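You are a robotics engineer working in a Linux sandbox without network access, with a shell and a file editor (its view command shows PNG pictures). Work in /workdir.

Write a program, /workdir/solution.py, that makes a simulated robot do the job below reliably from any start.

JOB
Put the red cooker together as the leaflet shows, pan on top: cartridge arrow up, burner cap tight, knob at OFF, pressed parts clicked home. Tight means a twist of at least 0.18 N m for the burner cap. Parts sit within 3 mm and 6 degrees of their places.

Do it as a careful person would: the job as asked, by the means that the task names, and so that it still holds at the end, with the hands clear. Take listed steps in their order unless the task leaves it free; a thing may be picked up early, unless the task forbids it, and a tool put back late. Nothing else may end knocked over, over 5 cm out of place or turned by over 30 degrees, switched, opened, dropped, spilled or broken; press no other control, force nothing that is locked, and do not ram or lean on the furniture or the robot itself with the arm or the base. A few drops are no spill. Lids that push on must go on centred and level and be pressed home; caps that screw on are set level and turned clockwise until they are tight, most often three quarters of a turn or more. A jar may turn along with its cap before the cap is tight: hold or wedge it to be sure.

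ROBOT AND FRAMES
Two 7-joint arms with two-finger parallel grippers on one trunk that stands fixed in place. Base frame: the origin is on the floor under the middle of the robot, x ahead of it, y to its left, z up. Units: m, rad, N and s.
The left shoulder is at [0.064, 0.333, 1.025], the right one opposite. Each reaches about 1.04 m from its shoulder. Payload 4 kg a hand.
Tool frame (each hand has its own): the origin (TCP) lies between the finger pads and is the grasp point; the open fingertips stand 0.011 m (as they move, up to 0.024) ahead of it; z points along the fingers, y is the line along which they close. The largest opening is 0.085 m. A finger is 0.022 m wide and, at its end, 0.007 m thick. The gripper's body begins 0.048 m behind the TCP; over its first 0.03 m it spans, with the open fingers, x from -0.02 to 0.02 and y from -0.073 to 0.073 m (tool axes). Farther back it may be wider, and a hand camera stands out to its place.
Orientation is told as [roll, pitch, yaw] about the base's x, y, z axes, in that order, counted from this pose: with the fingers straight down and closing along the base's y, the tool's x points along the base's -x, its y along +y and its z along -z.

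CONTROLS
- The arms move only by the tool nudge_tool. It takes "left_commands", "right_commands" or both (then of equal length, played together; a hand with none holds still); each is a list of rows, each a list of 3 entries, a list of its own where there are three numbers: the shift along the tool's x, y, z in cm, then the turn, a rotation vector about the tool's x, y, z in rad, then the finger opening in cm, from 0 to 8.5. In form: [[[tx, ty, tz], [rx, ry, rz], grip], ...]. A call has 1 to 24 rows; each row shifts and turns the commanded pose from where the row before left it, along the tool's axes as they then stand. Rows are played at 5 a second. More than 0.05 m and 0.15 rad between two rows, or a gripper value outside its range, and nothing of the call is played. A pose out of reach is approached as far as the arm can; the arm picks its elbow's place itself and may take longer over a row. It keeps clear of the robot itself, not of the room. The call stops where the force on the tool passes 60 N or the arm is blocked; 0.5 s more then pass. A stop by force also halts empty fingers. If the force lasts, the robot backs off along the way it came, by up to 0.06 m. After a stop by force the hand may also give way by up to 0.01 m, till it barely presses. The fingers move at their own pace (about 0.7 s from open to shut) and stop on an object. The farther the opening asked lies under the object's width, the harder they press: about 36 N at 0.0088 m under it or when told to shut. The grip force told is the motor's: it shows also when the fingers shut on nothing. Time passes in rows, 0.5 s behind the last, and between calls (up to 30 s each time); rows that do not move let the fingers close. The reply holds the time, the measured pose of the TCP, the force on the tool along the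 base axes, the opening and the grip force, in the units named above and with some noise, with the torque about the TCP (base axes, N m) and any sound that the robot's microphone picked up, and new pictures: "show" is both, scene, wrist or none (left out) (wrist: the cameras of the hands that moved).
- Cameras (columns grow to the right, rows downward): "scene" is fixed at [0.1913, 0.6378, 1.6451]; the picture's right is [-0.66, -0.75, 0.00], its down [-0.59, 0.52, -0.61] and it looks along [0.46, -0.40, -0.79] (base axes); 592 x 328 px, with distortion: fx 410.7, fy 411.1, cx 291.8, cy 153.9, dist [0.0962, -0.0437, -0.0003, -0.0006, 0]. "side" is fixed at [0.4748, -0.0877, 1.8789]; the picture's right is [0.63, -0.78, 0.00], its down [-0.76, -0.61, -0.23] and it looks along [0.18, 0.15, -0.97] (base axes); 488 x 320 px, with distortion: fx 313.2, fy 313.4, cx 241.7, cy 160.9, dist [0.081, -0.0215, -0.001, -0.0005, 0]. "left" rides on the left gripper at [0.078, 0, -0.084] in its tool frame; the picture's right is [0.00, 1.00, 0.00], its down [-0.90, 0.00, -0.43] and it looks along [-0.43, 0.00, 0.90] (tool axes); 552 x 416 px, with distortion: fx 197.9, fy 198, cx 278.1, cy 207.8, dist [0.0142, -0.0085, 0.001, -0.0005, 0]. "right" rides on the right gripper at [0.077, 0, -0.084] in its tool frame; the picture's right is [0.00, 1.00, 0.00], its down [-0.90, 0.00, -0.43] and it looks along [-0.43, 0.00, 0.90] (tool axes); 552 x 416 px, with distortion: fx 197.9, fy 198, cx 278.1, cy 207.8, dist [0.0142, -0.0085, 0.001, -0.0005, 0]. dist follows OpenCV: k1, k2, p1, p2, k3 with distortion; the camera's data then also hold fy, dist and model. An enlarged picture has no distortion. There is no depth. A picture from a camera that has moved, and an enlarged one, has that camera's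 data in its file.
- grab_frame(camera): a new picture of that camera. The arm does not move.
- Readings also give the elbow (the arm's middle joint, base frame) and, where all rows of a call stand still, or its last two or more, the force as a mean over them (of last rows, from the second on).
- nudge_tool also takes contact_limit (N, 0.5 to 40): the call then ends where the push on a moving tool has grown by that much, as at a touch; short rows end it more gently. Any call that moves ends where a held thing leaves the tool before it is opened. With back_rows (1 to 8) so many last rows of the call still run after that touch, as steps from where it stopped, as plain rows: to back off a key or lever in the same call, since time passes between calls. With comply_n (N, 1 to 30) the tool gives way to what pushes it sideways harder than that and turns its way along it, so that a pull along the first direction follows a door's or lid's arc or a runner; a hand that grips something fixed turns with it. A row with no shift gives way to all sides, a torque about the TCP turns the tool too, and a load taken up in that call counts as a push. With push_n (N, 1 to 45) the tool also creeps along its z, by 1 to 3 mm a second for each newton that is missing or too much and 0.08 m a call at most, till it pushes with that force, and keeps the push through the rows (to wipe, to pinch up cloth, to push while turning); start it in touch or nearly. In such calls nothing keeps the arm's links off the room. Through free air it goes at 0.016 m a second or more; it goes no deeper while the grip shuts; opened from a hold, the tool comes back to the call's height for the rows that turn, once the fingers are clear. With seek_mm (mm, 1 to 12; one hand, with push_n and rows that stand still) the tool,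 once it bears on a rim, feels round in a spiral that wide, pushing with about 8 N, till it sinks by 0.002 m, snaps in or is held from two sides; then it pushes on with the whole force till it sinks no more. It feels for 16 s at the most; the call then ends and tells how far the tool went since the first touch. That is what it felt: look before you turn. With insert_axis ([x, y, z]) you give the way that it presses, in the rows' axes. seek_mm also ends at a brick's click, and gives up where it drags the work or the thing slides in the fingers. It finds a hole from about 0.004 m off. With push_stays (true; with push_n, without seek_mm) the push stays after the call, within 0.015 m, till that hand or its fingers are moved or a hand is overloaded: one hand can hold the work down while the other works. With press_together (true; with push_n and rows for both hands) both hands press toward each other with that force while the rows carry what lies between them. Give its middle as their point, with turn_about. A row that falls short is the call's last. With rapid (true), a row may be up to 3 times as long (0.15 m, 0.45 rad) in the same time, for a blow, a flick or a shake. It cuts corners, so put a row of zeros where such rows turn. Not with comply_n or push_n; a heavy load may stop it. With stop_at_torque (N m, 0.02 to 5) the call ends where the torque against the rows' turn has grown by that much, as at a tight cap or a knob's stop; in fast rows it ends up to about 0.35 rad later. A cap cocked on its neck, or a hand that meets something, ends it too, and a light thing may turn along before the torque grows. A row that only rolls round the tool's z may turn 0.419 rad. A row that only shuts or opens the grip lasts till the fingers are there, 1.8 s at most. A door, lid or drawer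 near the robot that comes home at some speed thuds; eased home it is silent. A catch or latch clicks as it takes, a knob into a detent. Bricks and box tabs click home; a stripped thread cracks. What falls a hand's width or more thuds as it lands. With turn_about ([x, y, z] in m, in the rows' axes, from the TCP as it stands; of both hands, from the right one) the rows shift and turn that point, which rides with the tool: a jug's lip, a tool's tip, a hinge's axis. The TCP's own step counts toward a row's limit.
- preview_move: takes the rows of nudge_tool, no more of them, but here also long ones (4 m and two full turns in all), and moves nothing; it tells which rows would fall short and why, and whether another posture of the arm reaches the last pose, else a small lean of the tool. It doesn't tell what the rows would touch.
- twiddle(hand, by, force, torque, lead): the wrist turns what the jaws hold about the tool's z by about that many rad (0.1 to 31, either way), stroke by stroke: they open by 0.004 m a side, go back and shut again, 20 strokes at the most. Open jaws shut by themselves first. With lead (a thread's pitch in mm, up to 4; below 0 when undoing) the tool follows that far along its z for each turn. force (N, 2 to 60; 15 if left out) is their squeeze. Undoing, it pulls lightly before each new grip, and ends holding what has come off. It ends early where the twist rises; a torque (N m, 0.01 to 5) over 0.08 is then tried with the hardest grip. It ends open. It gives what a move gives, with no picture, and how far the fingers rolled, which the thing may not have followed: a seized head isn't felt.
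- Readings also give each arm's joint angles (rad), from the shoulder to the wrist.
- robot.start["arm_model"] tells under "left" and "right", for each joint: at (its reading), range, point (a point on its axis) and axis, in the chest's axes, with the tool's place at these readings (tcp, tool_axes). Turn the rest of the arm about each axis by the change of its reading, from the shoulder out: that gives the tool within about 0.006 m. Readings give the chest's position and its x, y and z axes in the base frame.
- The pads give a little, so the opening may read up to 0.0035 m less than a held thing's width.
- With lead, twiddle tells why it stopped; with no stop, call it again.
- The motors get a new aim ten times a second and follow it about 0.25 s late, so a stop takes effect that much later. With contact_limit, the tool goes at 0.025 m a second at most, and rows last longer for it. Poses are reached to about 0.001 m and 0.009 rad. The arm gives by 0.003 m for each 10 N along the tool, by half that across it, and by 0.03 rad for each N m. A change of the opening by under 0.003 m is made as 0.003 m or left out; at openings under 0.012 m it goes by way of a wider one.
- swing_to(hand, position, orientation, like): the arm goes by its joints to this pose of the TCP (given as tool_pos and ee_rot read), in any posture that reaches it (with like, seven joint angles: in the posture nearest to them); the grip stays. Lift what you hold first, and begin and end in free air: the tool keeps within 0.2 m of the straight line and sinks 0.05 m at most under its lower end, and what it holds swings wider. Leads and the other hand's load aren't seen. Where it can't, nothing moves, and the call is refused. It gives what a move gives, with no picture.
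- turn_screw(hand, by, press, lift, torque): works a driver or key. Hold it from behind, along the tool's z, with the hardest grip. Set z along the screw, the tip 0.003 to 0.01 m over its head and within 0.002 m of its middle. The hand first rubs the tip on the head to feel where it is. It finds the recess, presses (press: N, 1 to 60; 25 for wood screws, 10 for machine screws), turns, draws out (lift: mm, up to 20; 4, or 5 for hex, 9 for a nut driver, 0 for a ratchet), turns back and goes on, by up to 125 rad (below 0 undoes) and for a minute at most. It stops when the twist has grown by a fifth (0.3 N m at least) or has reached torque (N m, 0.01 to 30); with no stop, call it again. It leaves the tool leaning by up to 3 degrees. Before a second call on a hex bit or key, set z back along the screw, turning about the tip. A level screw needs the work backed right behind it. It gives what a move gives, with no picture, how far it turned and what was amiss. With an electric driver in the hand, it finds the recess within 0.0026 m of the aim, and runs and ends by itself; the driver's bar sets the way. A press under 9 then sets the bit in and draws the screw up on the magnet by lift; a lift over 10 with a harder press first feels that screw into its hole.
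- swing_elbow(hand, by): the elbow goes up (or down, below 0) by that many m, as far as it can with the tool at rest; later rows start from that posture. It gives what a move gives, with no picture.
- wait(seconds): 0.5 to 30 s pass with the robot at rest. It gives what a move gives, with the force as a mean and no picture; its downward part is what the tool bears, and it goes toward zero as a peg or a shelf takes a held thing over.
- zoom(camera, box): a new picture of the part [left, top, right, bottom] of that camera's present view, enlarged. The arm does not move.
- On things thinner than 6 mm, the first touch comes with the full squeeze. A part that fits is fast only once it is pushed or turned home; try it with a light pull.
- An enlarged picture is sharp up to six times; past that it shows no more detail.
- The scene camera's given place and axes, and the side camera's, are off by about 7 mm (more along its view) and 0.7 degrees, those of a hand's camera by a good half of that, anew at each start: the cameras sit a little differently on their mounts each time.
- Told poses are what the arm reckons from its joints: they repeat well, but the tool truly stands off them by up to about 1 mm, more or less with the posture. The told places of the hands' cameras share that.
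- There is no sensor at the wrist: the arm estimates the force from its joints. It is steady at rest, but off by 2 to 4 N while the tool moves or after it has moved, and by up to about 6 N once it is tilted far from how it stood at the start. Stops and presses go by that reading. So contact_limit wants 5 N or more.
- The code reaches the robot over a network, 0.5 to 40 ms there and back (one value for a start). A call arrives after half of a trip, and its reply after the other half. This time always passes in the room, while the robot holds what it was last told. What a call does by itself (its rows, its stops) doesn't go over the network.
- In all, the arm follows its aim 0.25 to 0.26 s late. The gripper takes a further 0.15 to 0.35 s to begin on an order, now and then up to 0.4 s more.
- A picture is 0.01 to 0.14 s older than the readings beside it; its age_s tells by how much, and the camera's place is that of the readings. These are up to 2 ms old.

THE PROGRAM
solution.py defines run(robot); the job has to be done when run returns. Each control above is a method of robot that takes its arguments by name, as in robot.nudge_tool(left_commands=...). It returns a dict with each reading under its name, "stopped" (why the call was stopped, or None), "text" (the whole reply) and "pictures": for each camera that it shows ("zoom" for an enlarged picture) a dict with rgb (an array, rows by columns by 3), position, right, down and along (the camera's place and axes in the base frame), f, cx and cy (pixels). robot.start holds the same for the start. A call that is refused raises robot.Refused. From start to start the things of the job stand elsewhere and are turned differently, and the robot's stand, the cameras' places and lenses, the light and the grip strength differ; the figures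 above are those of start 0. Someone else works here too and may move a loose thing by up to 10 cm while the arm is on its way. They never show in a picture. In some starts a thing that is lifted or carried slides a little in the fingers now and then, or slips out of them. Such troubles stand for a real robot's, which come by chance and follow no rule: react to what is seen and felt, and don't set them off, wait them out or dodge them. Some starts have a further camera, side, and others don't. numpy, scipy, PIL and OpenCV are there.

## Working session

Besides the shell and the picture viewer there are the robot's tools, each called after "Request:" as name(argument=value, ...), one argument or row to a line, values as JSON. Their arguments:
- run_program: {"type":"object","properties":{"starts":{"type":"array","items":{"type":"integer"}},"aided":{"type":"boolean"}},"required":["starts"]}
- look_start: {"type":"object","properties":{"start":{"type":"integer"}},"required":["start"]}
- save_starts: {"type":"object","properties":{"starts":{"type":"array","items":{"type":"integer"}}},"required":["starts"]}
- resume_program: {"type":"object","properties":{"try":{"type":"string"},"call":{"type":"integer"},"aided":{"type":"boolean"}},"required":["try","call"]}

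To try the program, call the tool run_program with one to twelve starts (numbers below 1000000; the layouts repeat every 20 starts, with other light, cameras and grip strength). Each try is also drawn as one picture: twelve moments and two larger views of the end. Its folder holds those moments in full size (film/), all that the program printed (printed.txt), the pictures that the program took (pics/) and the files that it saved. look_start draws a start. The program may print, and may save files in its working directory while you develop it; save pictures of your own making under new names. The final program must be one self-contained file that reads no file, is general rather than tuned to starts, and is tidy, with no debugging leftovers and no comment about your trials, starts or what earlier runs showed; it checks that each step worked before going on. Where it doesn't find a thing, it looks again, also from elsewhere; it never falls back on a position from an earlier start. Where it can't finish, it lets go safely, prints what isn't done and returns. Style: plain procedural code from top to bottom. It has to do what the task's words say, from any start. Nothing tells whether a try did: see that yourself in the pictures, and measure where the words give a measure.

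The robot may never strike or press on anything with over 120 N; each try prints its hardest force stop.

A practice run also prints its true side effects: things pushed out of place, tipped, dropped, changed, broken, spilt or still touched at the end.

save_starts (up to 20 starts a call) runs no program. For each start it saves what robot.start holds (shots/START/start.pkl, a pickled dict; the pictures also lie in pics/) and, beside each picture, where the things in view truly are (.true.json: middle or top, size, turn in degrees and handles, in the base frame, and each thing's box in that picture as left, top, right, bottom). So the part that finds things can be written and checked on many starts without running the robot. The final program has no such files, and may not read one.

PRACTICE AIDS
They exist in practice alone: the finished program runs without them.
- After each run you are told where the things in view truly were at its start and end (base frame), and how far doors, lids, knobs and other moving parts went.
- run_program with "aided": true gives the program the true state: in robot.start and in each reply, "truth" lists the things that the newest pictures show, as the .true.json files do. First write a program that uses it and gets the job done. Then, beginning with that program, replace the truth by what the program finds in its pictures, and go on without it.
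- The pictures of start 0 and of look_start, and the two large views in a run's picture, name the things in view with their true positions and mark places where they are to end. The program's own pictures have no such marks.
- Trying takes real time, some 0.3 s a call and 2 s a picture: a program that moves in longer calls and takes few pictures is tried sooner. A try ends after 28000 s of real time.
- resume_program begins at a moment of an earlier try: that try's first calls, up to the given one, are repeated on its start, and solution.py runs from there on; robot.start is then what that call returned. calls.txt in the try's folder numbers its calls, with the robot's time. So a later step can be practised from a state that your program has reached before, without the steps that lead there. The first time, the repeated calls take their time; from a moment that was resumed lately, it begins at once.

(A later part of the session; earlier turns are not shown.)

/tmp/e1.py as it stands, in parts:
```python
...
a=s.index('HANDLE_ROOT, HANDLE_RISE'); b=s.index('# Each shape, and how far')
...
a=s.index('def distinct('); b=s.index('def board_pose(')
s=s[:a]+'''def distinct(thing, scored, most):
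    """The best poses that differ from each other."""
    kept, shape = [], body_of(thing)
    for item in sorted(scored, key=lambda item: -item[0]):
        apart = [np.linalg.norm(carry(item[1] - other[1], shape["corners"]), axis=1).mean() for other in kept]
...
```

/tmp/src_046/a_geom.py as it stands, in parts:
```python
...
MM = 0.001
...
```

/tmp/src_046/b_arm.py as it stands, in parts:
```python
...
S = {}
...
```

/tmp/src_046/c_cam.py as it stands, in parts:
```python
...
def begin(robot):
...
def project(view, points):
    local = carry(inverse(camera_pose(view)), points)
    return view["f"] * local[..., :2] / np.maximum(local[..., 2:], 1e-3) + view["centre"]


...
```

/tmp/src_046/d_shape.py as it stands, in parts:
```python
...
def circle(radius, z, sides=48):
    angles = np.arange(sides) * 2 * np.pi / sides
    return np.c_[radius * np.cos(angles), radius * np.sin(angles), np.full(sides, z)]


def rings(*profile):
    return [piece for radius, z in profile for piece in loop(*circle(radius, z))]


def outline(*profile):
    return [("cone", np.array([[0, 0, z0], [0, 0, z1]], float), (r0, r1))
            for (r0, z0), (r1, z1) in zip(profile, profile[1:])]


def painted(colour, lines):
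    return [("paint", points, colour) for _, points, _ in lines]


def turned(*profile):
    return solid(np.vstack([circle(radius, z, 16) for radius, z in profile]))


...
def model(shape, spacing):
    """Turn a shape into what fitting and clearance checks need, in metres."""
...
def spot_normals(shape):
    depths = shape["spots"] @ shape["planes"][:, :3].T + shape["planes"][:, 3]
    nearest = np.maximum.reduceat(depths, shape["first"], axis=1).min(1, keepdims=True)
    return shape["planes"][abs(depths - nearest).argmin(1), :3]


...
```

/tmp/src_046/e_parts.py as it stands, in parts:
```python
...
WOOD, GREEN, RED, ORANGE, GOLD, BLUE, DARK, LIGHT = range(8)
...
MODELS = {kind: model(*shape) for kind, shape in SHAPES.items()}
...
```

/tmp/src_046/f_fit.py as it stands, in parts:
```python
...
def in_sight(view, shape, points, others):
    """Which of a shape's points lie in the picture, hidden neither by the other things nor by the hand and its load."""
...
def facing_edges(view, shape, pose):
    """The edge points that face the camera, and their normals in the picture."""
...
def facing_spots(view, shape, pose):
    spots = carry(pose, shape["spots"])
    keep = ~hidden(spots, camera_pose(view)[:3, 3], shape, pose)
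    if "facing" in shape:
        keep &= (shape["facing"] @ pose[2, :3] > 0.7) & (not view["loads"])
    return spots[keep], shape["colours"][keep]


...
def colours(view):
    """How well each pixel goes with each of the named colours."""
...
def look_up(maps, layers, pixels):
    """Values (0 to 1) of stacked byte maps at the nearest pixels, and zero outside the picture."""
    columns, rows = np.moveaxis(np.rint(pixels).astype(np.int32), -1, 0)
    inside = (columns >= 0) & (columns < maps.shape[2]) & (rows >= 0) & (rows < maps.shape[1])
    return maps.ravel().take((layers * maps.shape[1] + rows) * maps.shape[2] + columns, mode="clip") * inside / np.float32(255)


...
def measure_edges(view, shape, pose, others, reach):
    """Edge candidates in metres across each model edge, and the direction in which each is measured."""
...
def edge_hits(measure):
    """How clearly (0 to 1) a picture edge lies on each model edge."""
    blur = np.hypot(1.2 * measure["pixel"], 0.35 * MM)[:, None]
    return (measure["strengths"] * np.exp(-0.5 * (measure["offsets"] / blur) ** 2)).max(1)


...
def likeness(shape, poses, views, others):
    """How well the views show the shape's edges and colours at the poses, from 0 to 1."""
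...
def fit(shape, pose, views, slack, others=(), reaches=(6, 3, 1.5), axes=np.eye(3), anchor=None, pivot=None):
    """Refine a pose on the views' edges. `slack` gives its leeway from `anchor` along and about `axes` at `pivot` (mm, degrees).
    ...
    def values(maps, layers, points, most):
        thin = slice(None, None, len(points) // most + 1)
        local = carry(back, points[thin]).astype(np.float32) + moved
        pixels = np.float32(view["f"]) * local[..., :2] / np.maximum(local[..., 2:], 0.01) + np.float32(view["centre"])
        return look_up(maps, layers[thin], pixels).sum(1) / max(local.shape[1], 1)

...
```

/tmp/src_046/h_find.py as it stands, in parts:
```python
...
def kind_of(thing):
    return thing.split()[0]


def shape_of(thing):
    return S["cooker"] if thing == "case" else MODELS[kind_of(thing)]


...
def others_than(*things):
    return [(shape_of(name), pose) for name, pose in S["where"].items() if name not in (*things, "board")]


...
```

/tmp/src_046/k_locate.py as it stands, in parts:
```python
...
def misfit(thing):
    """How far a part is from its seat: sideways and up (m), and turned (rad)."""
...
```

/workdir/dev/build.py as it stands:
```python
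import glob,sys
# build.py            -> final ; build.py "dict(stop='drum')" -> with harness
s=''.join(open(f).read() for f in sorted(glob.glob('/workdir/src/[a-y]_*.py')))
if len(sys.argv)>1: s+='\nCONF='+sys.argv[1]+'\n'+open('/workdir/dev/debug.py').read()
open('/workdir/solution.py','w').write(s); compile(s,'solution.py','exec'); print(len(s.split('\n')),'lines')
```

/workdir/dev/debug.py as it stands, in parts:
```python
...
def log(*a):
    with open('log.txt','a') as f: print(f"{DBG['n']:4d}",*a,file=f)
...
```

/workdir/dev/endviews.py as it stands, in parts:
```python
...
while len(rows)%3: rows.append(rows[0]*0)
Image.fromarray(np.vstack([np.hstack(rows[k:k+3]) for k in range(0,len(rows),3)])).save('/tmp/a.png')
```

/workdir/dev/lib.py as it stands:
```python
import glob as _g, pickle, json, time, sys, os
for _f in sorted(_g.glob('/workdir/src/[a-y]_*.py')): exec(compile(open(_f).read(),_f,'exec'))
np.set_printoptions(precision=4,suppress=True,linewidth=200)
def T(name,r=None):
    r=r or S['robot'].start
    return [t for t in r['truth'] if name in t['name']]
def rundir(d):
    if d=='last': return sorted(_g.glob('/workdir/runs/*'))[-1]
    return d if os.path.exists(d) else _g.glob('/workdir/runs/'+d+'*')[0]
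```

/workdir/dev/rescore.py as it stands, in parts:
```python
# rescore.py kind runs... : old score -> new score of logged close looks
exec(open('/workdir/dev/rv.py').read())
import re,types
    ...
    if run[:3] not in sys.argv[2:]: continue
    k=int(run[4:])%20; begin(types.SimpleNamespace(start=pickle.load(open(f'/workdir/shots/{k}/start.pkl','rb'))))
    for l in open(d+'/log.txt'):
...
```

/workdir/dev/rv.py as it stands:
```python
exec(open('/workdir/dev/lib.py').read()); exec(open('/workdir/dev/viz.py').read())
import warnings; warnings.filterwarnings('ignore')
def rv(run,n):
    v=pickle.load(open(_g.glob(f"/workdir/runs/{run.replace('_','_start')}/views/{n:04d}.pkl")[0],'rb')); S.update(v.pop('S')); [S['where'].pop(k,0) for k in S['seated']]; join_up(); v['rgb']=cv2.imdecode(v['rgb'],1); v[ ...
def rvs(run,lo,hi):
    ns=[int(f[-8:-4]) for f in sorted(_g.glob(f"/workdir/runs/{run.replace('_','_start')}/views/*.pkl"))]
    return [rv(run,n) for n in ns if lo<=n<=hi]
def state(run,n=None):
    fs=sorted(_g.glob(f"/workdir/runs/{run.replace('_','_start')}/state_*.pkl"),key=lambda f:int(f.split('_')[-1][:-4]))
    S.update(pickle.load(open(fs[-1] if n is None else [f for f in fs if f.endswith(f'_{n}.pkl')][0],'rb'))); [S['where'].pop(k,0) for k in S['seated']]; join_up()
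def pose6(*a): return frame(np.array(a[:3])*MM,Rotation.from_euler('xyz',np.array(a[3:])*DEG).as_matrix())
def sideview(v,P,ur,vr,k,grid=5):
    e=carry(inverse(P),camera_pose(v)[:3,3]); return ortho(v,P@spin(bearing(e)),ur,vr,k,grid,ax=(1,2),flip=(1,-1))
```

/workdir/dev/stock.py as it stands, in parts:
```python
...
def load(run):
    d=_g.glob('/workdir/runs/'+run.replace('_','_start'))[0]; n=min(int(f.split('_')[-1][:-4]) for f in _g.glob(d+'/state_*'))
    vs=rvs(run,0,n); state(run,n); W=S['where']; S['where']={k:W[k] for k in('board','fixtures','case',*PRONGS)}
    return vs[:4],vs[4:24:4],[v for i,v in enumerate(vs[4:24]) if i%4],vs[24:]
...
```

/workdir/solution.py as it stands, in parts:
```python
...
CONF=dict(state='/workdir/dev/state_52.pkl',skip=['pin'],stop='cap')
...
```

Request:
resume_program(
  try="045_start369",
  call=52,
)

```text
start 369: the program ran to its end; ended at 285 s after 127 calls; force stops 0; side effects: none; picture: runs/047_start369/film.png
truly, at the start (base frame, m): red cooker case middle [0.677, 0.125, 0.794], turned -89.0 degrees; burner drum middle [0.554, 0.6, 0.761], turned 3.0 degrees; square drip plate middle [0.733, 0.491, 0.759], turned -89.0 degrees; pan prong middle [0.804, 0.338, 0.777], turned -89.0 degrees; pan prong middle [0.759, 0.337, 0.777], turned -89.0 degrees; pan prong middle [0.714, 0.336, 0.777], turned -89.0 degrees; pan prong middle [0.669, 0.336, 0.777], turned -89.0 degrees; short orange cartridge middle [0.595, -0.134, 0.786], turned -179.0 degrees; cartridge hood middle [0.755, -0.114, 0.783], turned 91.0 degrees; little custard pan middle [0.766, -0.315, 0.801], turned -158.0 degrees; spark pin middle [0.69, 0.337, 0.758], turned 151.0 degrees; burner cap middle [0.511, 0.458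, 0.76], turned -105.0 degrees; pointer knob middle [0.581, 0.392, 0.766], turned 47.0 degrees; lever grip middle [0.558, 0.338, 0.761], turned 71.0 degrees; cooker board middle [0.677, 0.13, 0.763], turned -89.0 degrees
truly, at the end (base frame, m): red cooker case middle [0.738, 0.133, 0.794], turned -89.0 degrees; burner drum middle [0.737, 0.189, 0.811], turned -40.0 degrees; square drip plate middle [0.733, 0.491, 0.759], turned -89.0 degrees; pan prong middle [0.804, 0.338, 0.777], turned -89.0 degrees; pan prong middle [0.759, 0.337, 0.777], turned -89.0 degrees; pan prong middle [0.714, 0.336, 0.777], turned -89.0 degrees; pan prong middle [0.669, 0.336, 0.777], turned -89.0 degrees; short orange cartridge middle [0.595, -0.134, 0.786], turned -179.0 degrees; cartridge hood middle [0.755, -0.114, 0.783], turned 91.0 degrees; little custard pan middle [0.766, -0.315, 0.801], turned -158.0 degrees; spark pin middle [0.689, 0.338, 0.758], turned 144.0 degrees; burner cap middle [0.511, 0.458, 0.76], turned -105.0 degrees; pointer knob middle [0.581, 0.392, 0.766], turned 47.0 degrees; lever grip middle [0.554, 0.339, 0.761], turned 160.0 degrees; cooker board middle [0.677, 0.13, 0.763], turned -89.0 degrees; cooker leaflet middle [0.964, 0.095, 0.873], turned -90.0 degrees
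[]
```

```bash
cd /workdir; d=$(ls -d runs/*_start369 | tail -1); echo $d; sed -E 's/\|case [^|]* ([0-9.]+ [0-9]+s) pic.*/\1/' $d/log.txt | grep -v "nudge_tool\| hold " | cut -c1-110 | head -70
```

```text
runs/047_start369
  58 best drum 813.6 333.3 754.2 9.8 -6.3 18.5 0.11 0s
  58 best drum 837.0 331.7 780.6 173.9 -86.3 -173.2 0.55 1s
  58 PLAN drum None 4s
  58 SHIFT drum None 0s
  58 RAKE drum None 1s
  63 best drum 837.2 328.7 785.7 -126.0 -83.5 126.6 0.56 0s
  63 PLAN drum None 3s
  63 SHIFT drum ('left', 'rest 562.1 556.8 778.6 90.0 -90.0 0.0', 'cost 7.2', 'w 52/63/68', 'pick', '820.0 325
  67   took drum False w 63.2 t=112
  72 best drum 838.1 328.8 783.5 113.6 -81.8 -112.7 0.36 0s
  72 best drum 838.0 328.9 784.1 106.6 -78.4 -105.6 0.36 1s
  76 spot drum 894.3 288.6 750.7 14.9 -16.3 -1.9 [0.24, 0.23, 0.21] 0.24 1s
  76 spot drum 753.3 271.3 821.8 16.0 2.1 9.2 [0.19, 0.18, 0.16] 0.2 0s
  76 spot drum 812.2 299.0 778.4 -43.2 85.6 -42.6 [0.32, 0.31, 0.29] 0.6 4s
  80 best drum 812.4 299.5 778.4 62.0 81.6 63.6 0.35 0s
  80 best drum 838.3 320.4 776.1 144.8 85.3 -34.7 0.53 1s
  84 best drum 884.6 281.7 771.5 174.4 -27.2 -22.2 0.18 0s
  84 best drum 872.7 271.3 764.0 -7.3 54.3 -16.6 0.24 1s
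  88 best drum 830.7 336.3 791.4 -66.9 -66.3 63.5 0.20 0s
  88 best drum 811.2 346.8 772.9 -47.3 82.6 -46.8 0.40 1s
 115 spot drum 554.2 595.4 747.6 -19.3 0.7 -1.3 [0.33, 0.32, 0.31] 0.54 2s
 119 best drum 554.9 594.9 748.8 -20.6 3.8 11.2 0.63 0s
 119 PLAN drum ('left', 'seat', 'cost 0.1', 'tilt 0', 'w 52/68/68', 'lean 21') 0s
 127   took drum True w 52.0 t=197
 134   case False moved 0.0 0.0 0.0 0.0 0.0 0.0 to [677.1 125.2 752.6] 0.11 pic 15
 147 spot case 738.2 133.2 750.5 0.0 -0.1 0.9 [0.41, 0.4, 0.34] 0.74 2s
 147   case True moved 61.2 7.3 -0.9 0.0 -0.0 0.2 to [738.2 133.2 751.7] 0.73 pic 17
 147   FIND CASE True 738.2 133.2 751.7 -0.0 0.0 0.9
 152 best drum 554.1 595.0 749.1 -20.5 1.4 1.6 0.62 0s
 152 PLAN drum ('left', 'seat', 'cost 0.2', 'tilt 10', 'w 52/68/68', 'lean 11') 0s
 160   took drum True w 52.0 t=259
 166   case True moved -1.0 -0.3 0.4 -0.0 -0.0 -0.0 to [737.2 132.9 752.2] 0.76 pic 21
 170   NOTE into drum True [0.5 0.6 0.5]
 170   NOTE fastened drum None 0.5
 179 best drum 737.0 189.3 797.5 -0.1 -0.1 -138.0 0.65 0s
 179   case True moved 0.8 0.4 -0.1 -0.0 0.0 0.1 to [738.  133.3 752.1] 0.77 pic 23
 179   home? drum True [ 1.  -0.1  0.2]
 179 ===== drum True call 179 t=285 real 212
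 179 END real 212 cpu 34 mem 291
```

```bash
cd /workdir; cat > /tmp/d3.py <<'E'
exec(open('/workdir/dev/rv.py').read())
import types
begin(types.SimpleNamespace(start=pickle.load(open('/workdir/shots/369/start.pkl','rb'))))
base=turned((26, 0), (26, 26)) + outline((26, 0), (26, 25)) + rings((26, 0), (25.6, 26), (9.7, 26), (9.7, 0))
def mk(sh): m=model(sh,3); return {**m,'facing':spot_normals(m)}
M={'now':MODELS['drum'],'paint':mk(base+painted(LIGHT,rings((18,26),(18,0),(26,4),(26,13),(26,23))))}
ims=[]
for n,p in ((58,(837.0,331.7,780.6,173.9,-86.3,-173.2)),(63,(837.2,328.7,785.7,-126.0,-83.5,126.6)),(80,(838.3,320.4,776.1,144.8,85.3,-34.7)),(119,(554.9,594.9,748.8,-20.6,3.8,11.2))):
    vs=rvs('047_369',n-9,n)[-2:]; P=pose6(*p)
    for k,m in M.items():
        sp=[(lambda s,c:(int(in_sight(v,m,s,others_than('drum')).sum()),round(float(look_up(colours(v),c,project(v,s)).mean()),2)))(*facing_spots(v,m,P)) for v in vs]
        ms=[measure_edges(v,m,P,others_than('drum'),1.5*MM) for v in vs]
        print(n,k,round(likeness(m,[P,P],vs,others_than('drum')),2),sp,[(len(x['ways']),x['unseen'],round(edge_hits(x).mean(),2)) for x in ms if x])
    if n<70:
      for v in vs:
        im=v['rgb'].copy(); pts,_=facing_edges(v,m,P); ok=in_sight(v,m,pts,others_than('drum'))
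        for q,o in zip(project(v,pts),ok): cv2.circle(im,tuple(int(x) for x in q),3,(255,0,255) if o else (0,0,0),-1)
        ims.append(cv2.resize(im,(360,270)))
from PIL import Image
Image.fromarray(np.hstack(ims)).save('/tmp/a.png')
E
python3 /tmp/d3.py; sed -n '/^def edges_across/,/^def leverage/p' src/f_fit.py
```

```text
58 now 0.32 [(6, 1.0), (6, 0.56)] [(103, np.int64(0), np.float64(0.21)), (75, np.int64(0), np.float64(0.58))]
58 paint 0.29 [(18, 0.86), (18, 0.44)] [(103, np.int64(0), np.float64(0.21)), (75, np.int64(0), np.float64(0.58))]
63 now 0.51 [(6, 0.45), (6, 1.0)] [(102, np.int64(0), np.float64(0.53)), (102, np.int64(0), np.float64(0.68))]
63 paint 0.49 [(18, 0.39), (18, 0.91)] [(102, np.int64(0), np.float64(0.53)), (102, np.int64(0), np.float64(0.68))]
80 now 0.45 [(7, 0.49), (7, 0.64)] [(93, np.int64(9), np.float64(0.47)), (89, np.int64(14), np.float64(0.71))]
80 paint 0.42 [(18, 0.34), (21, 0.58)] [(93, np.int64(9), np.float64(0.47)), (89, np.int64(14), np.float64(0.71))]
119 now 0.59 [(18, 0.59), (18, 0.5)] [(116, np.int64(0), np.float64(0.7)), (114, np.int64(0), np.float64(0.86))]
119 paint 0.59 [(18, 0.59), (18, 0.5)] [(116, np.int64(0), np.float64(0.7)), (114, np.int64(0), np.float64(0.86))]
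def edges_across(view, pixels, normals, reach):
    """Offsets and strengths (0 to 1) of the best few picture edges along each normal."""
    steps = np.arange(-reach - 2, reach + 3)
    along = normals[:, None, None, ::-1] * [1, -1] * np.array([-3, -1.5, 0, 1.5, 3])[:, None]
    probes = pixels[:, None, None] + normals[:, None, None] * steps[:, None, None] + along
    profile = sample(shades(view), probes).mean(2)
    slope = np.linalg.norm(profile[:, 2:] - profile[:, :-2], axis=2)
    before, middle, after = slope[:, :-2], slope[:, 1:-1], slope[:, 2:]
    peaks = np.where((middle >= before) & (middle > after), middle, 0)
    offsets = steps[2:-2] + 0.5 * (before - after) / np.minimum(before - 2 * middle + after, -1e-6) * (peaks > 0)
    best = np.argsort(-peaks, axis=1)[:, :6]
    peaks = np.take_along_axis(peaks, best, 1)
    return np.take_along_axis(offsets, best, 1), peaks ** 2 / (peaks ** 2 + 0.1 ** 2)


def measure_edges(view, shape, pose, others, reach):
    """Edge candidates in metres across each model edge, and the direction in which each is measured."""
    points, normals = facing_edges(view, shape, pose)
    keep = in_sight(view, shape, points, others)
    if keep.sum() < 6:
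        return None
    points, normals, camera = points[keep], normals[keep], camera_pose(view)
    local = carry(inverse(camera), points)
    scale = view["f"] / local[:, 2]
    offsets, strengths = edges_across(view, project(view, points), normals, int(np.clip(reach * scale.mean(), 4, 40)))
    ways = np.c_[normals, -(normals * local[:, :2]).sum(1) / local[:, 2]] @ camera[:3, :3].T
    return {"points": points, "ways": ways, "offsets": offsets / scale[:, None], "strengths": strengths,
            "pixel": 1 / scale, "unseen": (~keep).sum()}


def leverage(measure, middle, axes):
```

View /tmp/a.png

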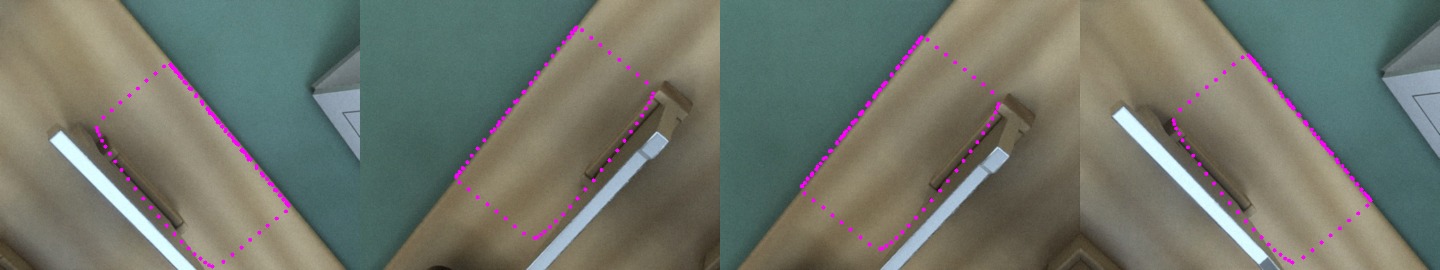

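```bash
cd /workdir
cat > /tmp/d4.py <<'E'
exec(open('/workdir/dev/rv.py').read())
import re,types,collections
def like(shape,pose,views,others,variants):
    out=[]; ms=[measure_edges(v,shape,pose,others,1.5*MM) for v in views]; paint={}
    for v in views:
        spots,names=facing_spots(v,shape,pose); keep=in_sight(v,shape,spots,others)
        for name,value in zip(names[keep],look_up(colours(v),names[keep],project(v,spots[keep]))): paint.setdefault(name,[]).append(value)
    f=0.5+0.5*np.mean([(np.sum(x)+.7)/(len(x)+1) for x in paint.values()] or [.7])
    for r,cap in variants:
        hits,count=0,5
        for v,m in zip(views,ms):
            if m:
                px=project(v,m['points']); w=np.minimum(cap/cKDTree(px).query_ball_point(px,r*MM/m['pixel'].mean(),return_length=True),1); w/=w.mean()
                hits+=w@edge_hits(m); count+=w.sum()+min(.1*m['unseen'],10)
        out.append(hits/count*f)
    return out
V=[(1,99),(1,2),(1,1),(1.4,2),(1.4,1)]; R=collections.defaultdict(list)
for d in sorted(_g.glob('/workdir/runs/03[13]_*'))[::2]+['/workdir/runs/047_start369','/workdir/runs/039_start345','/workdir/runs/041_start345']:
    run=d.split('/')[-1].replace('start',''); k=int(run[4:])%20; begin(types.SimpleNamespace(start=pickle.load(open(f'/workdir/shots/{k}/start.pkl','rb'))))
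    for l in open(d+'/log.txt'):
        m=re.match(r'\s*(\d+) best (\w+(?: \d)?) (\S+\.\S+ .*?) \|case (.*) (\S+) \d+s',l)
        if not m or float(m[5])<0.42: continue
        n,th=int(m[1]),m[2]; vs=rvs(run,n-9,n); on=th in S['where'] and misfit(th)[0]<0.02; vs=vs[-4::2] if on else vs[-2:]
        P=fit(shape_of(th),pose6(*map(float,m[3].split())),vs,(2,2,2,5,5,5),others_than(th),(2.5,1.5))[0]
        false=run[:3]=='039' or (run[:3]=='047' and n<100)
        R[('FALSE ' if false else 'lying ' if run[:3]=='041' else '')+kind_of(th)].append(like(shape_of(th),P,vs,others_than(th),V))
for k,a in sorted(R.items()): a=np.array(a); print(k,len(a),'max' if 'FALSE' in k else 'min',(a.max(0) if 'FALSE' in k else a.min(0)).round(2),'median',np.median(a,0).round(2))
E
timeout 570 python3 /tmp/d4.py
```

```text
FALSE drum 3 max [0.51 0.48 0.41 0.46 0.39] median [0.45 0.44 0.4  0.42 0.38]
FALSE pan 23 max [0.49 0.48 0.47 0.48 0.46] median [0.42 0.41 0.39 0.41 0.37]
cap 18 min [0.55 0.55 0.56 0.56 0.56] median [0.66 0.66 0.65 0.66 0.66]
cartridge 16 min [0.6 0.6 0.6 0.6 0.6] median [0.7  0.7  0.7  0.7  0.71]
drum 19 min [0.52 0.52 0.52 0.52 0.53] median [0.66 0.66 0.66 0.66 0.66]
hood 21 min [0.52 0.52 0.53 0.52 0.53] median [0.68 0.68 0.68 0.68 0.68]
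knob 25 min [0.47 0.46 0.46 0.46 0.46] median [0.52 0.52 0.52 0.52 0.53]
lever 39 min [0.43 0.42 0.42 0.42 0.42] median [0.48 0.47 0.47 0.47 0.47]
lying pan 3 min [0.6  0.6  0.6  0.6  0.59] median [0.62 0.62 0.62 0.62 0.62]
pan 19 min [0.48 0.48 0.48 0.48 0.48] median [0.61 0.61 0.61 0.61 0.62]
pin 22 min [0.45 0.44 0.43 0.42 0.4 ] median [0.6  0.62 0.62 0.62 0.62]
plate 16 min [0.54 0.54 0.54 0.54 0.54] median [0.63 0.63 0.63 0.63 0.63]
prong 71 min [0.45 0.42 0.43 0.43 0.44] median [0.67 0.69 0.71 0.7  0.73]
```

```bash
cd /workdir; diff -r src /tmp/src_046 && python3 dev/build.py; awk 'length>130' solution.py; grep -c "CONF\|pickle" solution.py; cp solution.py /tmp/solution_048.py
```

```text
1968 lines
0
```

Request:
run_program(
  starts=[372,373,374,375,376,377,378,379,380,386,389,391],
)

```text
start 372: the program ran to its end; ended at 1183 s after 646 calls; force stops 0; side effects: none; picture: runs/048_start372/film.png
truly, at the start (base frame, m): red cooker case middle [0.695, 0.085, 0.794], turned -90.0 degrees; burner drum middle [0.541, 0.539, 0.765], turned -87.0 degrees; square drip plate middle [0.741, 0.495, 0.759], turned -8.0 degrees; pan prong middle [0.826, 0.295, 0.777], turned -90.0 degrees; pan prong middle [0.781, 0.295, 0.777], turned -90.0 degrees; pan prong middle [0.736, 0.296, 0.777], turned -90.0 degrees; pan prong middle [0.691, 0.296, 0.777], turned -90.0 degrees; short orange cartridge middle [0.608, -0.172, 0.786], turned 180.0 degrees; cartridge hood middle [0.768, -0.156, 0.783], turned 90.0 degrees; little custard pan middle [0.652, -0.365, 0.801], turned -147.0 degrees; spark pin middle [0.504, 0.098, 0.746], turned -20.0 degrees; burner cap middle [0.558, 0.457, 0.76], turned -34.0 degrees; pointer knob middle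 [0.495, 0.325, 0.756], turned -87.0 degrees; lever grip middle [0.851, 0.303, 0.761], turned 161.0 degrees; cooker board middle [0.695, 0.09, 0.763], turned -90.0 degrees
truly, at the end (base frame, m): red cooker case middle [0.695, 0.085, 0.794], turned -90.0 degrees; burner drum middle [0.696, 0.14, 0.811], turned -101.0 degrees; square drip plate middle [0.696, 0.139, 0.809], turned -90.0 degrees; pan prong middle [0.648, 0.186, 0.83], turned 135.0 degrees; pan prong middle [0.742, 0.187, 0.83], turned 45.0 degrees; pan prong middle [0.649, 0.092, 0.83], turned -135.0 degrees; pan prong middle [0.744, 0.092, 0.83], turned -45.0 degrees; short orange cartridge middle [0.713, -0.01, 0.8], turned 90.0 degrees; cartridge hood middle [0.712, -0.011, 0.823], turned -90.0 degrees; little custard pan middle [0.677, 0.191, 0.899], turned 110.0 degrees; spark pin middle [0.659, 0.14, 0.812], turned -146.0 degrees; burner cap middle [0.696, 0.14, 0.832], turned -47.0 degrees; pointer knob middle [0.618, -0.032, 0.828], turned -90.0 degrees; lever grip middle [0.616, 0.02, 0.826], turned -142.0 degrees
The cooker is put together.

start 373: the program ran to its end; ended at 1074 s after 592 calls; force stops 0; side effects: none; picture: runs/048_start373/film.png
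truly, at the start (base frame, m): red cooker case middle [0.676, 0.073, 0.794], turned -90.0 degrees; burner drum middle [0.59, 0.5, 0.765], turned 3.0 degrees; square drip plate middle [0.738, 0.437, 0.759], turned -90.0 degrees; pan prong middle [0.807, 0.283, 0.777], turned -90.0 degrees; pan prong middle [0.762, 0.283, 0.777], turned -90.0 degrees; pan prong middle [0.717, 0.283, 0.777], turned -90.0 degrees; pan prong middle [0.672, 0.284, 0.777], turned -90.0 degrees; short orange cartridge middle [0.589, -0.184, 0.786], turned 180.0 degrees; cartridge hood middle [0.75, -0.168, 0.783], turned 90.0 degrees; little custard pan middle [0.751, -0.397, 0.801], turned -93.0 degrees; spark pin middle [0.514, 0.102, 0.758], turned 59.0 degrees; burner cap middle [0.509, 0.42, 0.759], turned 106.0 degrees; pointer knob middle [0.552, 0.338, 0.766], turned -40.0 degrees; lever grip middle [0.573, 0.252, 0.761], turned -93.0 degrees; cooker board middle [0.676, 0.078, 0.763], turned -90.0 degrees
truly, at the end (base frame, m): red cooker case middle [0.675, 0.073, 0.794], turned -90.0 degrees; burner drum middle [0.675, 0.128, 0.811], turned -16.0 degrees; square drip plate middle [0.676, 0.128, 0.809], turned 180.0 degrees; pan prong middle [0.629, 0.175, 0.83], turned 135.0 degrees; pan prong middle [0.723, 0.175, 0.83], turned 44.0 degrees; pan prong middle [0.628, 0.081, 0.83], turned -136.0 degrees; pan prong middle [0.723, 0.08, 0.83], turned -46.0 degrees; short orange cartridge middle [0.694, -0.022, 0.8], turned 90.0 degrees; cartridge hood middle [0.693, -0.023, 0.823], turned -90.0 degrees; little custard pan middle [0.659, 0.178, 0.899], turned 109.0 degrees; spark pin middle [0.639, 0.128, 0.812], turned -146.0 degrees; burner cap middle [0.675, 0.128, 0.832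], turned -133.0 degrees; pointer knob middle [0.598, -0.044, 0.828], turned -90.0 degrees; lever grip middle [0.596, 0.008, 0.826], turned 72.0 degrees
The cooker is put together.

start 374: the program ran to its end; ended at 1149 s after 636 calls; force stops 0; side effects: none; picture: runs/048_start374/film.png
truly, at the start (base frame, m): red cooker case middle [0.685, 0.075, 0.794], turned -90.0 degrees; burner drum middle [0.561, 0.501, 0.765], turned -123.0 degrees; square drip plate middle [0.728, 0.487, 0.759], turned -167.0 degrees; pan prong middle [0.815, 0.286, 0.777], turned -90.0 degrees; pan prong middle [0.77, 0.286, 0.777], turned -90.0 degrees; pan prong middle [0.725, 0.286, 0.777], turned -90.0 degrees; pan prong middle [0.68, 0.286, 0.777], turned -90.0 degrees; short orange cartridge middle [0.599, -0.183, 0.786], turned 180.0 degrees; cartridge hood middle [0.76, -0.165, 0.783], turned 90.0 degrees; little custard pan middle [0.693, -0.412, 0.783], turned 171.0 degrees; spark pin middle [0.502, 0.206, 0.746], turned 171.0 degrees; burner cap middle [0.575, 0.415, 0.76], turned -90.0 degrees; pointer knob middle [0.507, 0.334, 0.76], turned 101.0 degrees; lever grip middle [0.497, -0.008, 0.749], turned 178.0 degrees; cooker board middle [0.685, 0.08, 0.763], turned -90.0 degrees
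truly, at the end (base frame, m): red cooker case middle [0.685, 0.075, 0.794], turned -90.0 degrees; burner drum middle [0.684, 0.13, 0.811], turned 75.0 degrees; square drip plate middle [0.684, 0.129, 0.809], turned -90.0 degrees; pan prong middle [0.636, 0.176, 0.83], turned 135.0 degrees; pan prong middle [0.731, 0.177, 0.83], turned 45.0 degrees; pan prong middle [0.636, 0.081, 0.83], turned -135.0 degrees; pan prong middle [0.731, 0.082, 0.83], turned -45.0 degrees; short orange cartridge middle [0.702, -0.02, 0.8], turned 90.0 degrees; cartridge hood middle [0.702, -0.02, 0.823], turned -90.0 degrees; little custard pan middle [0.667, 0.18, 0.899], turned 110.0 degrees; spark pin middle [0.648, 0.13, 0.812], turned -33.0 degrees; burner cap middle [0.685, 0.13, 0.832], turned -43.0 degrees; pointer knob middle [0.608, -0.042, 0.828], turned -90.0 degrees; lever grip middle [0.606, 0.01, 0.826], turned 61.0 degrees
The cap has left the fingers; looking for it.
The cooker is put together.

start 375: the program ran to its end; ended at 1236 s after 674 calls; force stops 0; side effects: none; picture: runs/048_start375/film.png
truly, at the start (base frame, m): red cooker case middle [0.688, 0.099, 0.794], turned -91.0 degrees; burner drum middle [0.619, 0.518, 0.765], turned -7.0 degrees; square drip plate middle [0.78, 0.486, 0.759], turned 2.0 degrees; pan prong middle [0.821, 0.308, 0.777], turned -91.0 degrees; pan prong middle [0.776, 0.309, 0.777], turned -91.0 degrees; pan prong middle [0.731, 0.309, 0.777], turned -91.0 degrees; pan prong middle [0.686, 0.31, 0.777], turned -91.0 degrees; short orange cartridge middle [0.6, -0.157, 0.786], turned 179.0 degrees; cartridge hood middle [0.76, -0.142, 0.783], turned 89.0 degrees; little custard pan middle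 [0.728, -0.41, 0.779], turned -70.0 degrees; spark pin middle [0.659, 0.284, 0.758], turned -127.0 degrees; burner cap middle [0.55, 0.44, 0.76], turned 104.0 degrees; pointer knob middle [0.601, 0.288, 0.766], turned 135.0 degrees; lever grip middle [0.51, 0.035, 0.749], turned 3.0 degrees
truly, at the end (base frame, m): red cooker case middle [0.688, 0.099, 0.794], turned -91.0 degrees; burner drum middle [0.689, 0.154, 0.811], turned -159.0 degrees; square drip plate middle [0.69, 0.154, 0.809], turned -1.0 degrees; pan prong middle [0.642, 0.202, 0.83], turned 134.0 degrees; pan prong middle [0.737, 0.2, 0.83], turned 45.0 degrees; pan prong middle [0.642, 0.108, 0.83], turned -135.0 degrees; pan prong middle [0.737, 0.106, 0.83], turned -45.0 degrees; short orange cartridge middle [0.707, 0.004, 0.8], turned 89.0 degrees; cartridge hood middle [0.706, 0.005, 0.823], turned -91.0 degrees; little custard pan middle [0.672, 0.205, 0.899], turned 109.0 degrees; spark pin middle [0.653, 0.154, 0.812], turned 127.0 degrees; burner cap middle [0.689, 0.154, 0.832], turned 131.0 degrees; pointer knob middle [0.61, -0.017, 0.828], turned -91.0 degrees; lever grip middle [0.609, 0.035, 0.826], turned -169.0 degrees
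The cooker is put together.

start 376: the program ran to its end; ended at 1102 s after 614 calls; force stops 0; side effects: none; picture: runs/048_start376/film.png
truly, at the start (base frame, m): red cooker case middle [0.688, 0.164, 0.794], turned -92.0 degrees; burner drum middle [0.527, 0.616, 0.762], turned -34.0 degrees; square drip plate middle [0.785, 0.605, 0.759], turned 154.0 degrees; pan prong middle [0.825, 0.371, 0.777], turned -92.0 degrees; pan prong middle [0.78, 0.373, 0.777], turned -92.0 degrees; pan prong middle [0.735, 0.374, 0.777], turned -92.0 degrees; pan prong middle [0.69, 0.375, 0.777], turned -92.0 degrees; short orange cartridge middle [0.595, -0.09, 0.786], turned 178.0 degrees; cartridge hood middle [0.74, -0.068, 0.783], turned -85.0 degrees; little custard pan middle [0.769, -0.327, 0.779], turned 9.0 degrees; spark pin middle [0.526, 0.172, 0.758], turned 15.0 degrees; burner cap middle [0.61, 0.531, 0.76], turned 101.0 degrees; pointer knob middle [0.555, 0.362, 0.766], turned -142.0 degrees; lever grip middle [0.489, 0.338, 0.749], turned -98.0 degrees
truly, at the end (base frame, m): red cooker case middle [0.688, 0.164, 0.794], turned -92.0 degrees; burner drum middle [0.689, 0.219, 0.811], turned 178.0 degrees; square drip plate middle [0.69, 0.22, 0.809], turned 88.0 degrees; pan prong middle [0.644, 0.269, 0.83], turned 133.0 degrees; pan prong middle [0.738, 0.266, 0.83], turned 43.0 degrees; pan prong middle [0.641, 0.174, 0.83], turned -137.0 degrees; pan prong middle [0.736, 0.171, 0.83], turned -47.0 degrees; short orange cartridge middle [0.704, 0.069, 0.8], turned 88.0 degrees; cartridge hood middle [0.704, 0.07, 0.823], turned -92.0 degrees; little custard pan middle [0.673, 0.27, 0.899], turned 108.0 degrees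; spark pin middle [0.653, 0.22, 0.812], turned -126.0 degrees; burner cap middle [0.69, 0.219, 0.832], turned 109.0 degrees; pointer knob middle [0.608, 0.05, 0.828], turned -92.0 degrees; lever grip middle [0.607, 0.102, 0.826], turned -22.0 degrees
The cooker is put together.

start 377: the program ran to its end; ended at 1077 s after 582 calls; force stops 0; side effects: none; picture: runs/048_start377/film.png
truly, at the start (base frame, m): red cooker case middle [0.696, 0.038, 0.794], turned -90.0 degrees; burner drum middle [0.579, 0.496, 0.765], turned 119.0 degrees; square drip plate middle [0.77, 0.444, 0.759], turned 21.0 degrees; pan prong middle [0.826, 0.249, 0.777], turned -90.0 degrees; pan prong middle [0.781, 0.249, 0.777], turned -90.0 degrees; pan prong middle [0.736, 0.249, 0.777], turned -90.0 degrees; pan prong middle [0.691, 0.249, 0.777], turned -90.0 degrees; short orange cartridge middle [0.611, -0.22, 0.786], turned 180.0 degrees; cartridge hood middle [0.742, -0.219, 0.783], turned 83.0 degrees; little custard pan middle [0.701, -0.395, 0.801], turned 16.0 degrees; spark pin middle [0.623, 0.283, 0.758], turned -146.0 degrees; burner cap middle [0.57, 0.36, 0.76], turned -105.0 degrees; pointer knob middle [0.518, 0.235, 0.76], turned 153.0 degrees; lever grip middle [0.656, 0.294, 0.761], turned -171.0 degrees
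truly, at the end (base frame, m): red cooker case middle [0.696, 0.038, 0.794], turned -90.0 degrees; burner drum middle [0.697, 0.094, 0.811], turned -23.0 degrees; square drip plate middle [0.696, 0.093, 0.809], turned 0.0 degrees; pan prong middle [0.648, 0.139, 0.83], turned 135.0 degrees; pan prong middle [0.742, 0.14, 0.83], turned 45.0 degrees; pan prong middle [0.649, 0.046, 0.83], turned -135.0 degrees; pan prong middle [0.743, 0.045, 0.83], turned -45.0 degrees; short orange cartridge middle [0.715, -0.057, 0.8], turned 90.0 degrees; cartridge hood middle [0.714, -0.056, 0.823], turned -90.0 degrees; little custard pan middle [0.677, 0.144, 0.899], turned 110.0 degrees; spark pin middle [0.66, 0.093, 0.812], turned 161.0 degrees; burner cap middle [0.696, 0.093, 0.832], turned -24.0 degrees; pointer knob middle [0.619, -0.079, 0.828], turned -90.0 degrees; lever grip middle [0.617, -0.027, 0.826], turned 136.0 degrees
The cooker is put together.

start 378: the program ran to its end; ended at 1008 s after 555 calls; force stops 0; side effects: none; picture: runs/048_start378/film.png
truly, at the start (base frame, m): red cooker case middle [0.672, 0.046, 0.794], turned -91.0 degrees; burner drum middle [0.599, 0.465, 0.765], turned -10.0 degrees; square drip plate middle [0.778, 0.498, 0.759], turned -7.0 degrees; pan prong middle [0.806, 0.254, 0.777], turned -91.0 degrees; pan prong middle [0.761, 0.255, 0.777], turned -91.0 degrees; pan prong middle [0.716, 0.256, 0.777], turned -91.0 degrees; pan prong middle [0.671, 0.257, 0.777], turned -91.0 degrees; short orange cartridge middle [0.581, -0.21, 0.786], turned 179.0 degrees; cartridge hood middle [0.742, -0.196, 0.783], turned 89.0 degrees; little custard pan middle [0.796, -0.401, 0.801], turned -1.0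 degrees; spark pin middle [0.561, 0.251, 0.758], turned 158.0 degrees; burner cap middle [0.508, 0.373, 0.759], turned -80.0 degrees; pointer knob middle [0.602, 0.293, 0.766], turned 62.0 degrees; lever grip middle [0.487, 0.204, 0.749], turned -167.0 degrees
truly, at the end (base frame, m): red cooker case middle [0.672, 0.045, 0.794], turned -91.0 degrees; burner drum middle [0.673, 0.101, 0.811], turned 42.0 degrees; square drip plate middle [0.672, 0.1, 0.809], turned -91.0 degrees; pan prong middle [0.626, 0.148, 0.83], turned 134.0 degrees; pan prong middle [0.721, 0.146, 0.83], turned 44.0 degrees; pan prong middle [0.624, 0.054, 0.83], turned -136.0 degrees; pan prong middle [0.719, 0.051, 0.83], turned -46.0 degrees; short orange cartridge middle [0.688, -0.05, 0.8], turned 89.0 degrees; cartridge hood middle [0.688, -0.05, 0.823], turned -91.0 degrees; little custard pan middle [0.655, 0.151, 0.899], turned 109.0 degrees; spark pin middle [0.636, 0.101, 0.812], turned -148.0 degrees; burner cap middle [0.673, 0.1, 0.832], turned 20.0 degrees; pointer knob middle [0.593, -0.07, 0.828], turned -91.0 degrees; lever grip middle [0.591, -0.018, 0.826], turned -62.0 degrees
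The cooker is put together.

start 379: the program ran to its end; ended at 1078 s after 577 calls; force stops 0; side effects: none; picture: runs/048_start379/film.png
truly, at the start (base frame, m): red cooker case middle [0.685, 0.125, 0.794], turned -90.0 degrees; burner drum middle [0.542, 0.598, 0.763], turned -38.0 degrees; square drip plate middle [0.747, 0.522, 0.759], turned 72.0 degrees; pan prong middle [0.815, 0.336, 0.777], turned -90.0 degrees; pan prong middle [0.77, 0.336, 0.777], turned -90.0 degrees; pan prong middle [0.725, 0.336, 0.777], turned -90.0 degrees; pan prong middle [0.68, 0.336, 0.777], turned -90.0 degrees; short orange cartridge middle [0.599, -0.133, 0.786], turned 180.0 degrees; cartridge hood middle [0.76, -0.115, 0.783], turned 90.0 degrees; little custard pan middle [0.757, -0.339, 0.795], turned 117.0 degrees; spark pin middle [0.502, 0.051, 0.746], turned -155.0 degrees; burner cap middle [0.569, 0.499, 0.76], turned -125.0 degrees; pointer knob middle [0.502, 0.377, 0.759], turned 55.0 degrees; lever grip middle [0.637, 0.318, 0.761], turned 125.0 degrees
truly, at the end (base frame, m): red cooker case middle [0.685, 0.125, 0.794], turned -90.0 degrees; burner drum middle [0.685, 0.18, 0.811], turned -88.0 degrees; square drip plate middle [0.685, 0.179, 0.809], turned 0.0 degrees; pan prong middle [0.637, 0.226, 0.83], turned 135.0 degrees; pan prong middle [0.732, 0.226, 0.83], turned 45.0 degrees; pan prong middle [0.638, 0.132, 0.83], turned -135.0 degrees; pan prong middle [0.732, 0.132, 0.83], turned -45.0 degrees; short orange cartridge middle [0.704, 0.03, 0.8], turned 90.0 degrees; cartridge hood middle [0.704, 0.03, 0.823], turned -90.0 degrees; little custard pan middle [0.666, 0.228, 0.899], turned 110.0 degrees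; spark pin middle [0.649, 0.18, 0.812], turned -56.0 degrees; burner cap middle [0.685, 0.18, 0.832], turned -70.0 degrees; pointer knob middle [0.608, 0.008, 0.828], turned -90.0 degrees; lever grip middle [0.606, 0.06, 0.826], turned -138.0 degrees
The cooker is put together.

start 380: the program ran to its end; ended at 1013 s after 540 calls; force stops 0; side effects: none; picture: runs/048_start380/film.png
truly, at the start (base frame, m): red cooker case middle [0.69, 0.113, 0.794], turned -91.0 degrees; burner drum middle [0.609, 0.588, 0.762], turned -18.0 degrees; square drip plate middle [0.792, 0.514, 0.759], turned 5.0 degrees; pan prong middle [0.823, 0.322, 0.777], turned -91.0 degrees; pan prong middle [0.778, 0.323, 0.777], turned -91.0 degrees; pan prong middle [0.733, 0.323, 0.777], turned -91.0 degrees; pan prong middle [0.688, 0.324, 0.777], turned -91.0 degrees; short orange cartridge middle [0.601, -0.143, 0.786], turned 179.0 degrees; cartridge hood middle [0.779, -0.125, 0.783], turned -97.0 degrees; little custard pan middle [0.716, -0.272, 0.801], turned 179.0 degrees; spark pin middle [0.533, 0.073, 0.758], turned -138.0 degrees; burner cap middle [0.585, 0.455, 0.76], turned -91.0 degrees; pointer knob middle [0.569, 0.38, 0.766], turned -41.0 degrees; lever grip middle [0.493, 0.235, 0.749], turned -134.0 degrees
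truly, at the end (base frame, m): red cooker case middle [0.689, 0.113, 0.794], turned -91.0 degrees; burner drum middle [0.689, 0.168, 0.811], turned -155.0 degrees; square drip plate middle [0.691, 0.167, 0.809], turned -90.0 degrees; pan prong middle [0.644, 0.215, 0.83], turned 134.0 degrees; pan prong middle [0.738, 0.214, 0.83], turned 44.0 degrees; pan prong middle [0.643, 0.121, 0.83], turned -136.0 degrees; pan prong middle [0.738, 0.12, 0.83], turned -46.0 degrees; short orange cartridge middle [0.707, 0.018, 0.8], turned 89.0 degrees; cartridge hood middle [0.706, 0.019, 0.823], turned -91.0 degrees; little custard pan middle [0.672, 0.22, 0.899], turned 108.0 degrees; spark pin middle [0.654, 0.169, 0.812], turned 170.0 degrees; burner cap middle [0.69, 0.168, 0.832], turned -43.0 degrees; pointer knob middle [0.611, -0.003, 0.828], turned -91.0 degrees; lever grip middle [0.609, 0.049, 0.826], turned -142.0 degrees
The cooker is put together.

start 386: the program ran to its end; ended at 1198 s after 669 calls; force stops 0; side effects: none; picture: runs/048_start386/film.png
truly, at the start (base frame, m): red cooker case middle [0.691, 0.08, 0.794], turned -91.0 degrees; burner drum middle [0.521, 0.566, 0.759], turned 30.0 degrees; square drip plate middle [0.771, 0.514, 0.759], turned -158.0 degrees; pan prong middle [0.823, 0.29, 0.777], turned -91.0 degrees; pan prong middle [0.778, 0.29, 0.777], turned -91.0 degrees; pan prong middle [0.733, 0.291, 0.777], turned -91.0 degrees; pan prong middle [0.688, 0.291, 0.777], turned -91.0 degrees; short orange cartridge middle [0.603, -0.177, 0.786], turned 179.0 degrees; cartridge hood middle [0.764, -0.161, 0.783], turned 89.0 degrees; little custard pan middle [0.756, -0.374, 0.801], turned -73.0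 degrees; spark pin middle [0.846, 0.268, 0.758], turned 144.0 degrees; burner cap middle [0.584, 0.421, 0.76], turned -91.0 degrees; pointer knob middle [0.512, 0.235, 0.76], turned -148.0 degrees; lever grip middle [0.516, 0.081, 0.749], turned -91.0 degrees; cooker board middle [0.691, 0.085, 0.763], turned -91.0 degrees
truly, at the end (base frame, m): red cooker case middle [0.691, 0.08, 0.794], turned -90.0 degrees; burner drum middle [0.692, 0.135, 0.811], turned 149.0 degrees; square drip plate middle [0.692, 0.135, 0.809], turned 180.0 degrees; pan prong middle [0.645, 0.182, 0.83], turned 135.0 degrees; pan prong middle [0.74, 0.182, 0.83], turned 45.0 degrees; pan prong middle [0.644, 0.088, 0.83], turned -135.0 degrees; pan prong middle [0.739, 0.088, 0.83], turned -45.0 degrees; short orange cartridge middle [0.709, -0.015, 0.8], turned 90.0 degrees; cartridge hood middle [0.708, -0.014, 0.823], turned -91.0 degrees; little custard pan middle [0.673, 0.185, 0.899], turned 110.0 degrees; spark pin middle [0.655, 0.135, 0.812], turned 168.0 degrees; burner cap middle [0.691, 0.135, 0.832], turned -176.0 degrees; pointer knob middle [0.613, -0.036, 0.828], turned -90.0 degrees; lever grip middle [0.611, 0.016, 0.826], turned 158.0 degrees
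The cooker is put together.

start 389: the program ran to its end; ended at 1137 s after 620 calls; force stops 0; side effects: none; picture: runs/048_start389/film.png
truly, at the start (base frame, m): red cooker case middle [0.677, 0.125, 0.794], turned -89.0 degrees; burner drum middle [0.554, 0.6, 0.761], turned 3.0 degrees; square drip plate middle [0.733, 0.491, 0.759], turned -89.0 degrees; pan prong middle [0.804, 0.338, 0.777], turned -89.0 degrees; pan prong middle [0.759, 0.337, 0.777], turned -89.0 degrees; pan prong middle [0.714, 0.336, 0.777], turned -89.0 degrees; pan prong middle [0.669, 0.336, 0.777], turned -89.0 degrees; short orange cartridge middle [0.595, -0.134, 0.786], turned -179.0 degrees; cartridge hood middle [0.755, -0.114, 0.783], turned 91.0 degrees; little custard pan middle [0.766, -0.315, 0.801], turned -158.0 degrees; spark pin middle [0.69, 0.337, 0.758], turned 151.0 degrees; burner cap middle [0.511, 0.458, 0.76], turned -105.0 degrees; pointer knob middle [0.581, 0.392, 0.766], turned 47.0 degrees; lever grip middle [0.558, 0.338, 0.761], turned 71.0 degrees
truly, at the end (base frame, m): red cooker case middle [0.676, 0.125, 0.794], turned -89.0 degrees; burner drum middle [0.675, 0.181, 0.811], turned -116.0 degrees; square drip plate middle [0.676, 0.179, 0.809], turned -179.0 degrees; pan prong middle [0.628, 0.226, 0.83], turned 136.0 degrees; pan prong middle [0.722, 0.227, 0.83], turned 46.0 degrees; pan prong middle [0.63, 0.13, 0.83], turned -134.0 degrees; pan prong middle [0.725, 0.133, 0.83], turned -44.0 degrees; short orange cartridge middle [0.696, 0.03, 0.8], turned 91.0 degrees; cartridge hood middle [0.697, 0.031, 0.823], turned -89.0 degrees; little custard pan middle [0.657, 0.229, 0.899], turned 111.0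 degrees; spark pin middle [0.639, 0.18, 0.812], turned -70.0 degrees; burner cap middle [0.676, 0.18, 0.832], turned -127.0 degrees; pointer knob middle [0.601, 0.007, 0.828], turned -89.0 degrees; lever grip middle [0.598, 0.059, 0.826], turned 25.0 degrees
The cooker is put together.

start 391: the program ran to its end; ended at 1044 s after 586 calls; force stops 0; side effects: none; picture: runs/048_start391/film.png
truly, at the start (base frame, m): red cooker case middle [0.682, 0.073, 0.794], turned -89.0 degrees; burner drum middle [0.578, 0.556, 0.76], turned 89.0 degrees; square drip plate middle [0.716, 0.48, 0.759], turned -92.0 degrees; pan prong middle [0.81, 0.285, 0.777], turned -89.0 degrees; pan prong middle [0.765, 0.285, 0.777], turned -89.0 degrees; pan prong middle [0.72, 0.284, 0.777], turned -89.0 degrees; pan prong middle [0.675, 0.284, 0.777], turned -89.0 degrees; short orange cartridge middle [0.599, -0.186, 0.786], turned -179.0 degrees; cartridge hood middle [0.783, -0.168, 0.783], turned 84.0 degrees; little custard pan middle [0.655, -0.391, 0.801], turned -90.0 degrees; spark pin middle [0.519, 0.102, 0.758], turned 147.0 degrees; burner cap middle [0.569, 0.412, 0.76], turned -89.0 degrees; pointer knob middle [0.53, 0.276, 0.766], turned -43.0 degrees; lever grip middle [0.494, 0.209, 0.749], turned 20.0 degrees
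truly, at the end (base frame, m): red cooker case middle [0.682, 0.073, 0.794], turned -89.0 degrees; burner drum middle [0.681, 0.128, 0.811], turned 119.0 degrees; square drip plate middle [0.681, 0.128, 0.809], turned 1.0 degrees; pan prong middle [0.633, 0.175, 0.83], turned 137.0 degrees; pan prong middle [0.728, 0.176, 0.83], turned 46.0 degrees; pan prong middle [0.635, 0.08, 0.83], turned -134.0 degrees; pan prong middle [0.73, 0.082, 0.83], turned -44.0 degrees; short orange cartridge middle [0.701, -0.022, 0.8], turned 91.0 degrees; cartridge hood middle [0.7, -0.022, 0.823], turned -90.0 degrees; little custard pan middle [0.661, 0.178, 0.899], turned 112.0 degrees; spark pin middle [0.645, 0.127, 0.812], turned -123.0 degrees; burner cap middle [0.682, 0.128, 0.832], turned -22.0 degrees; pointer knob middle [0.607, -0.045, 0.828], turned -90.0 degrees; lever grip middle [0.604, 0.007, 0.826], turned -178.0 degrees
The cap has left the fingers; looking for it.
The hood has left the fingers; looking for it.
The cooker is put together.
```

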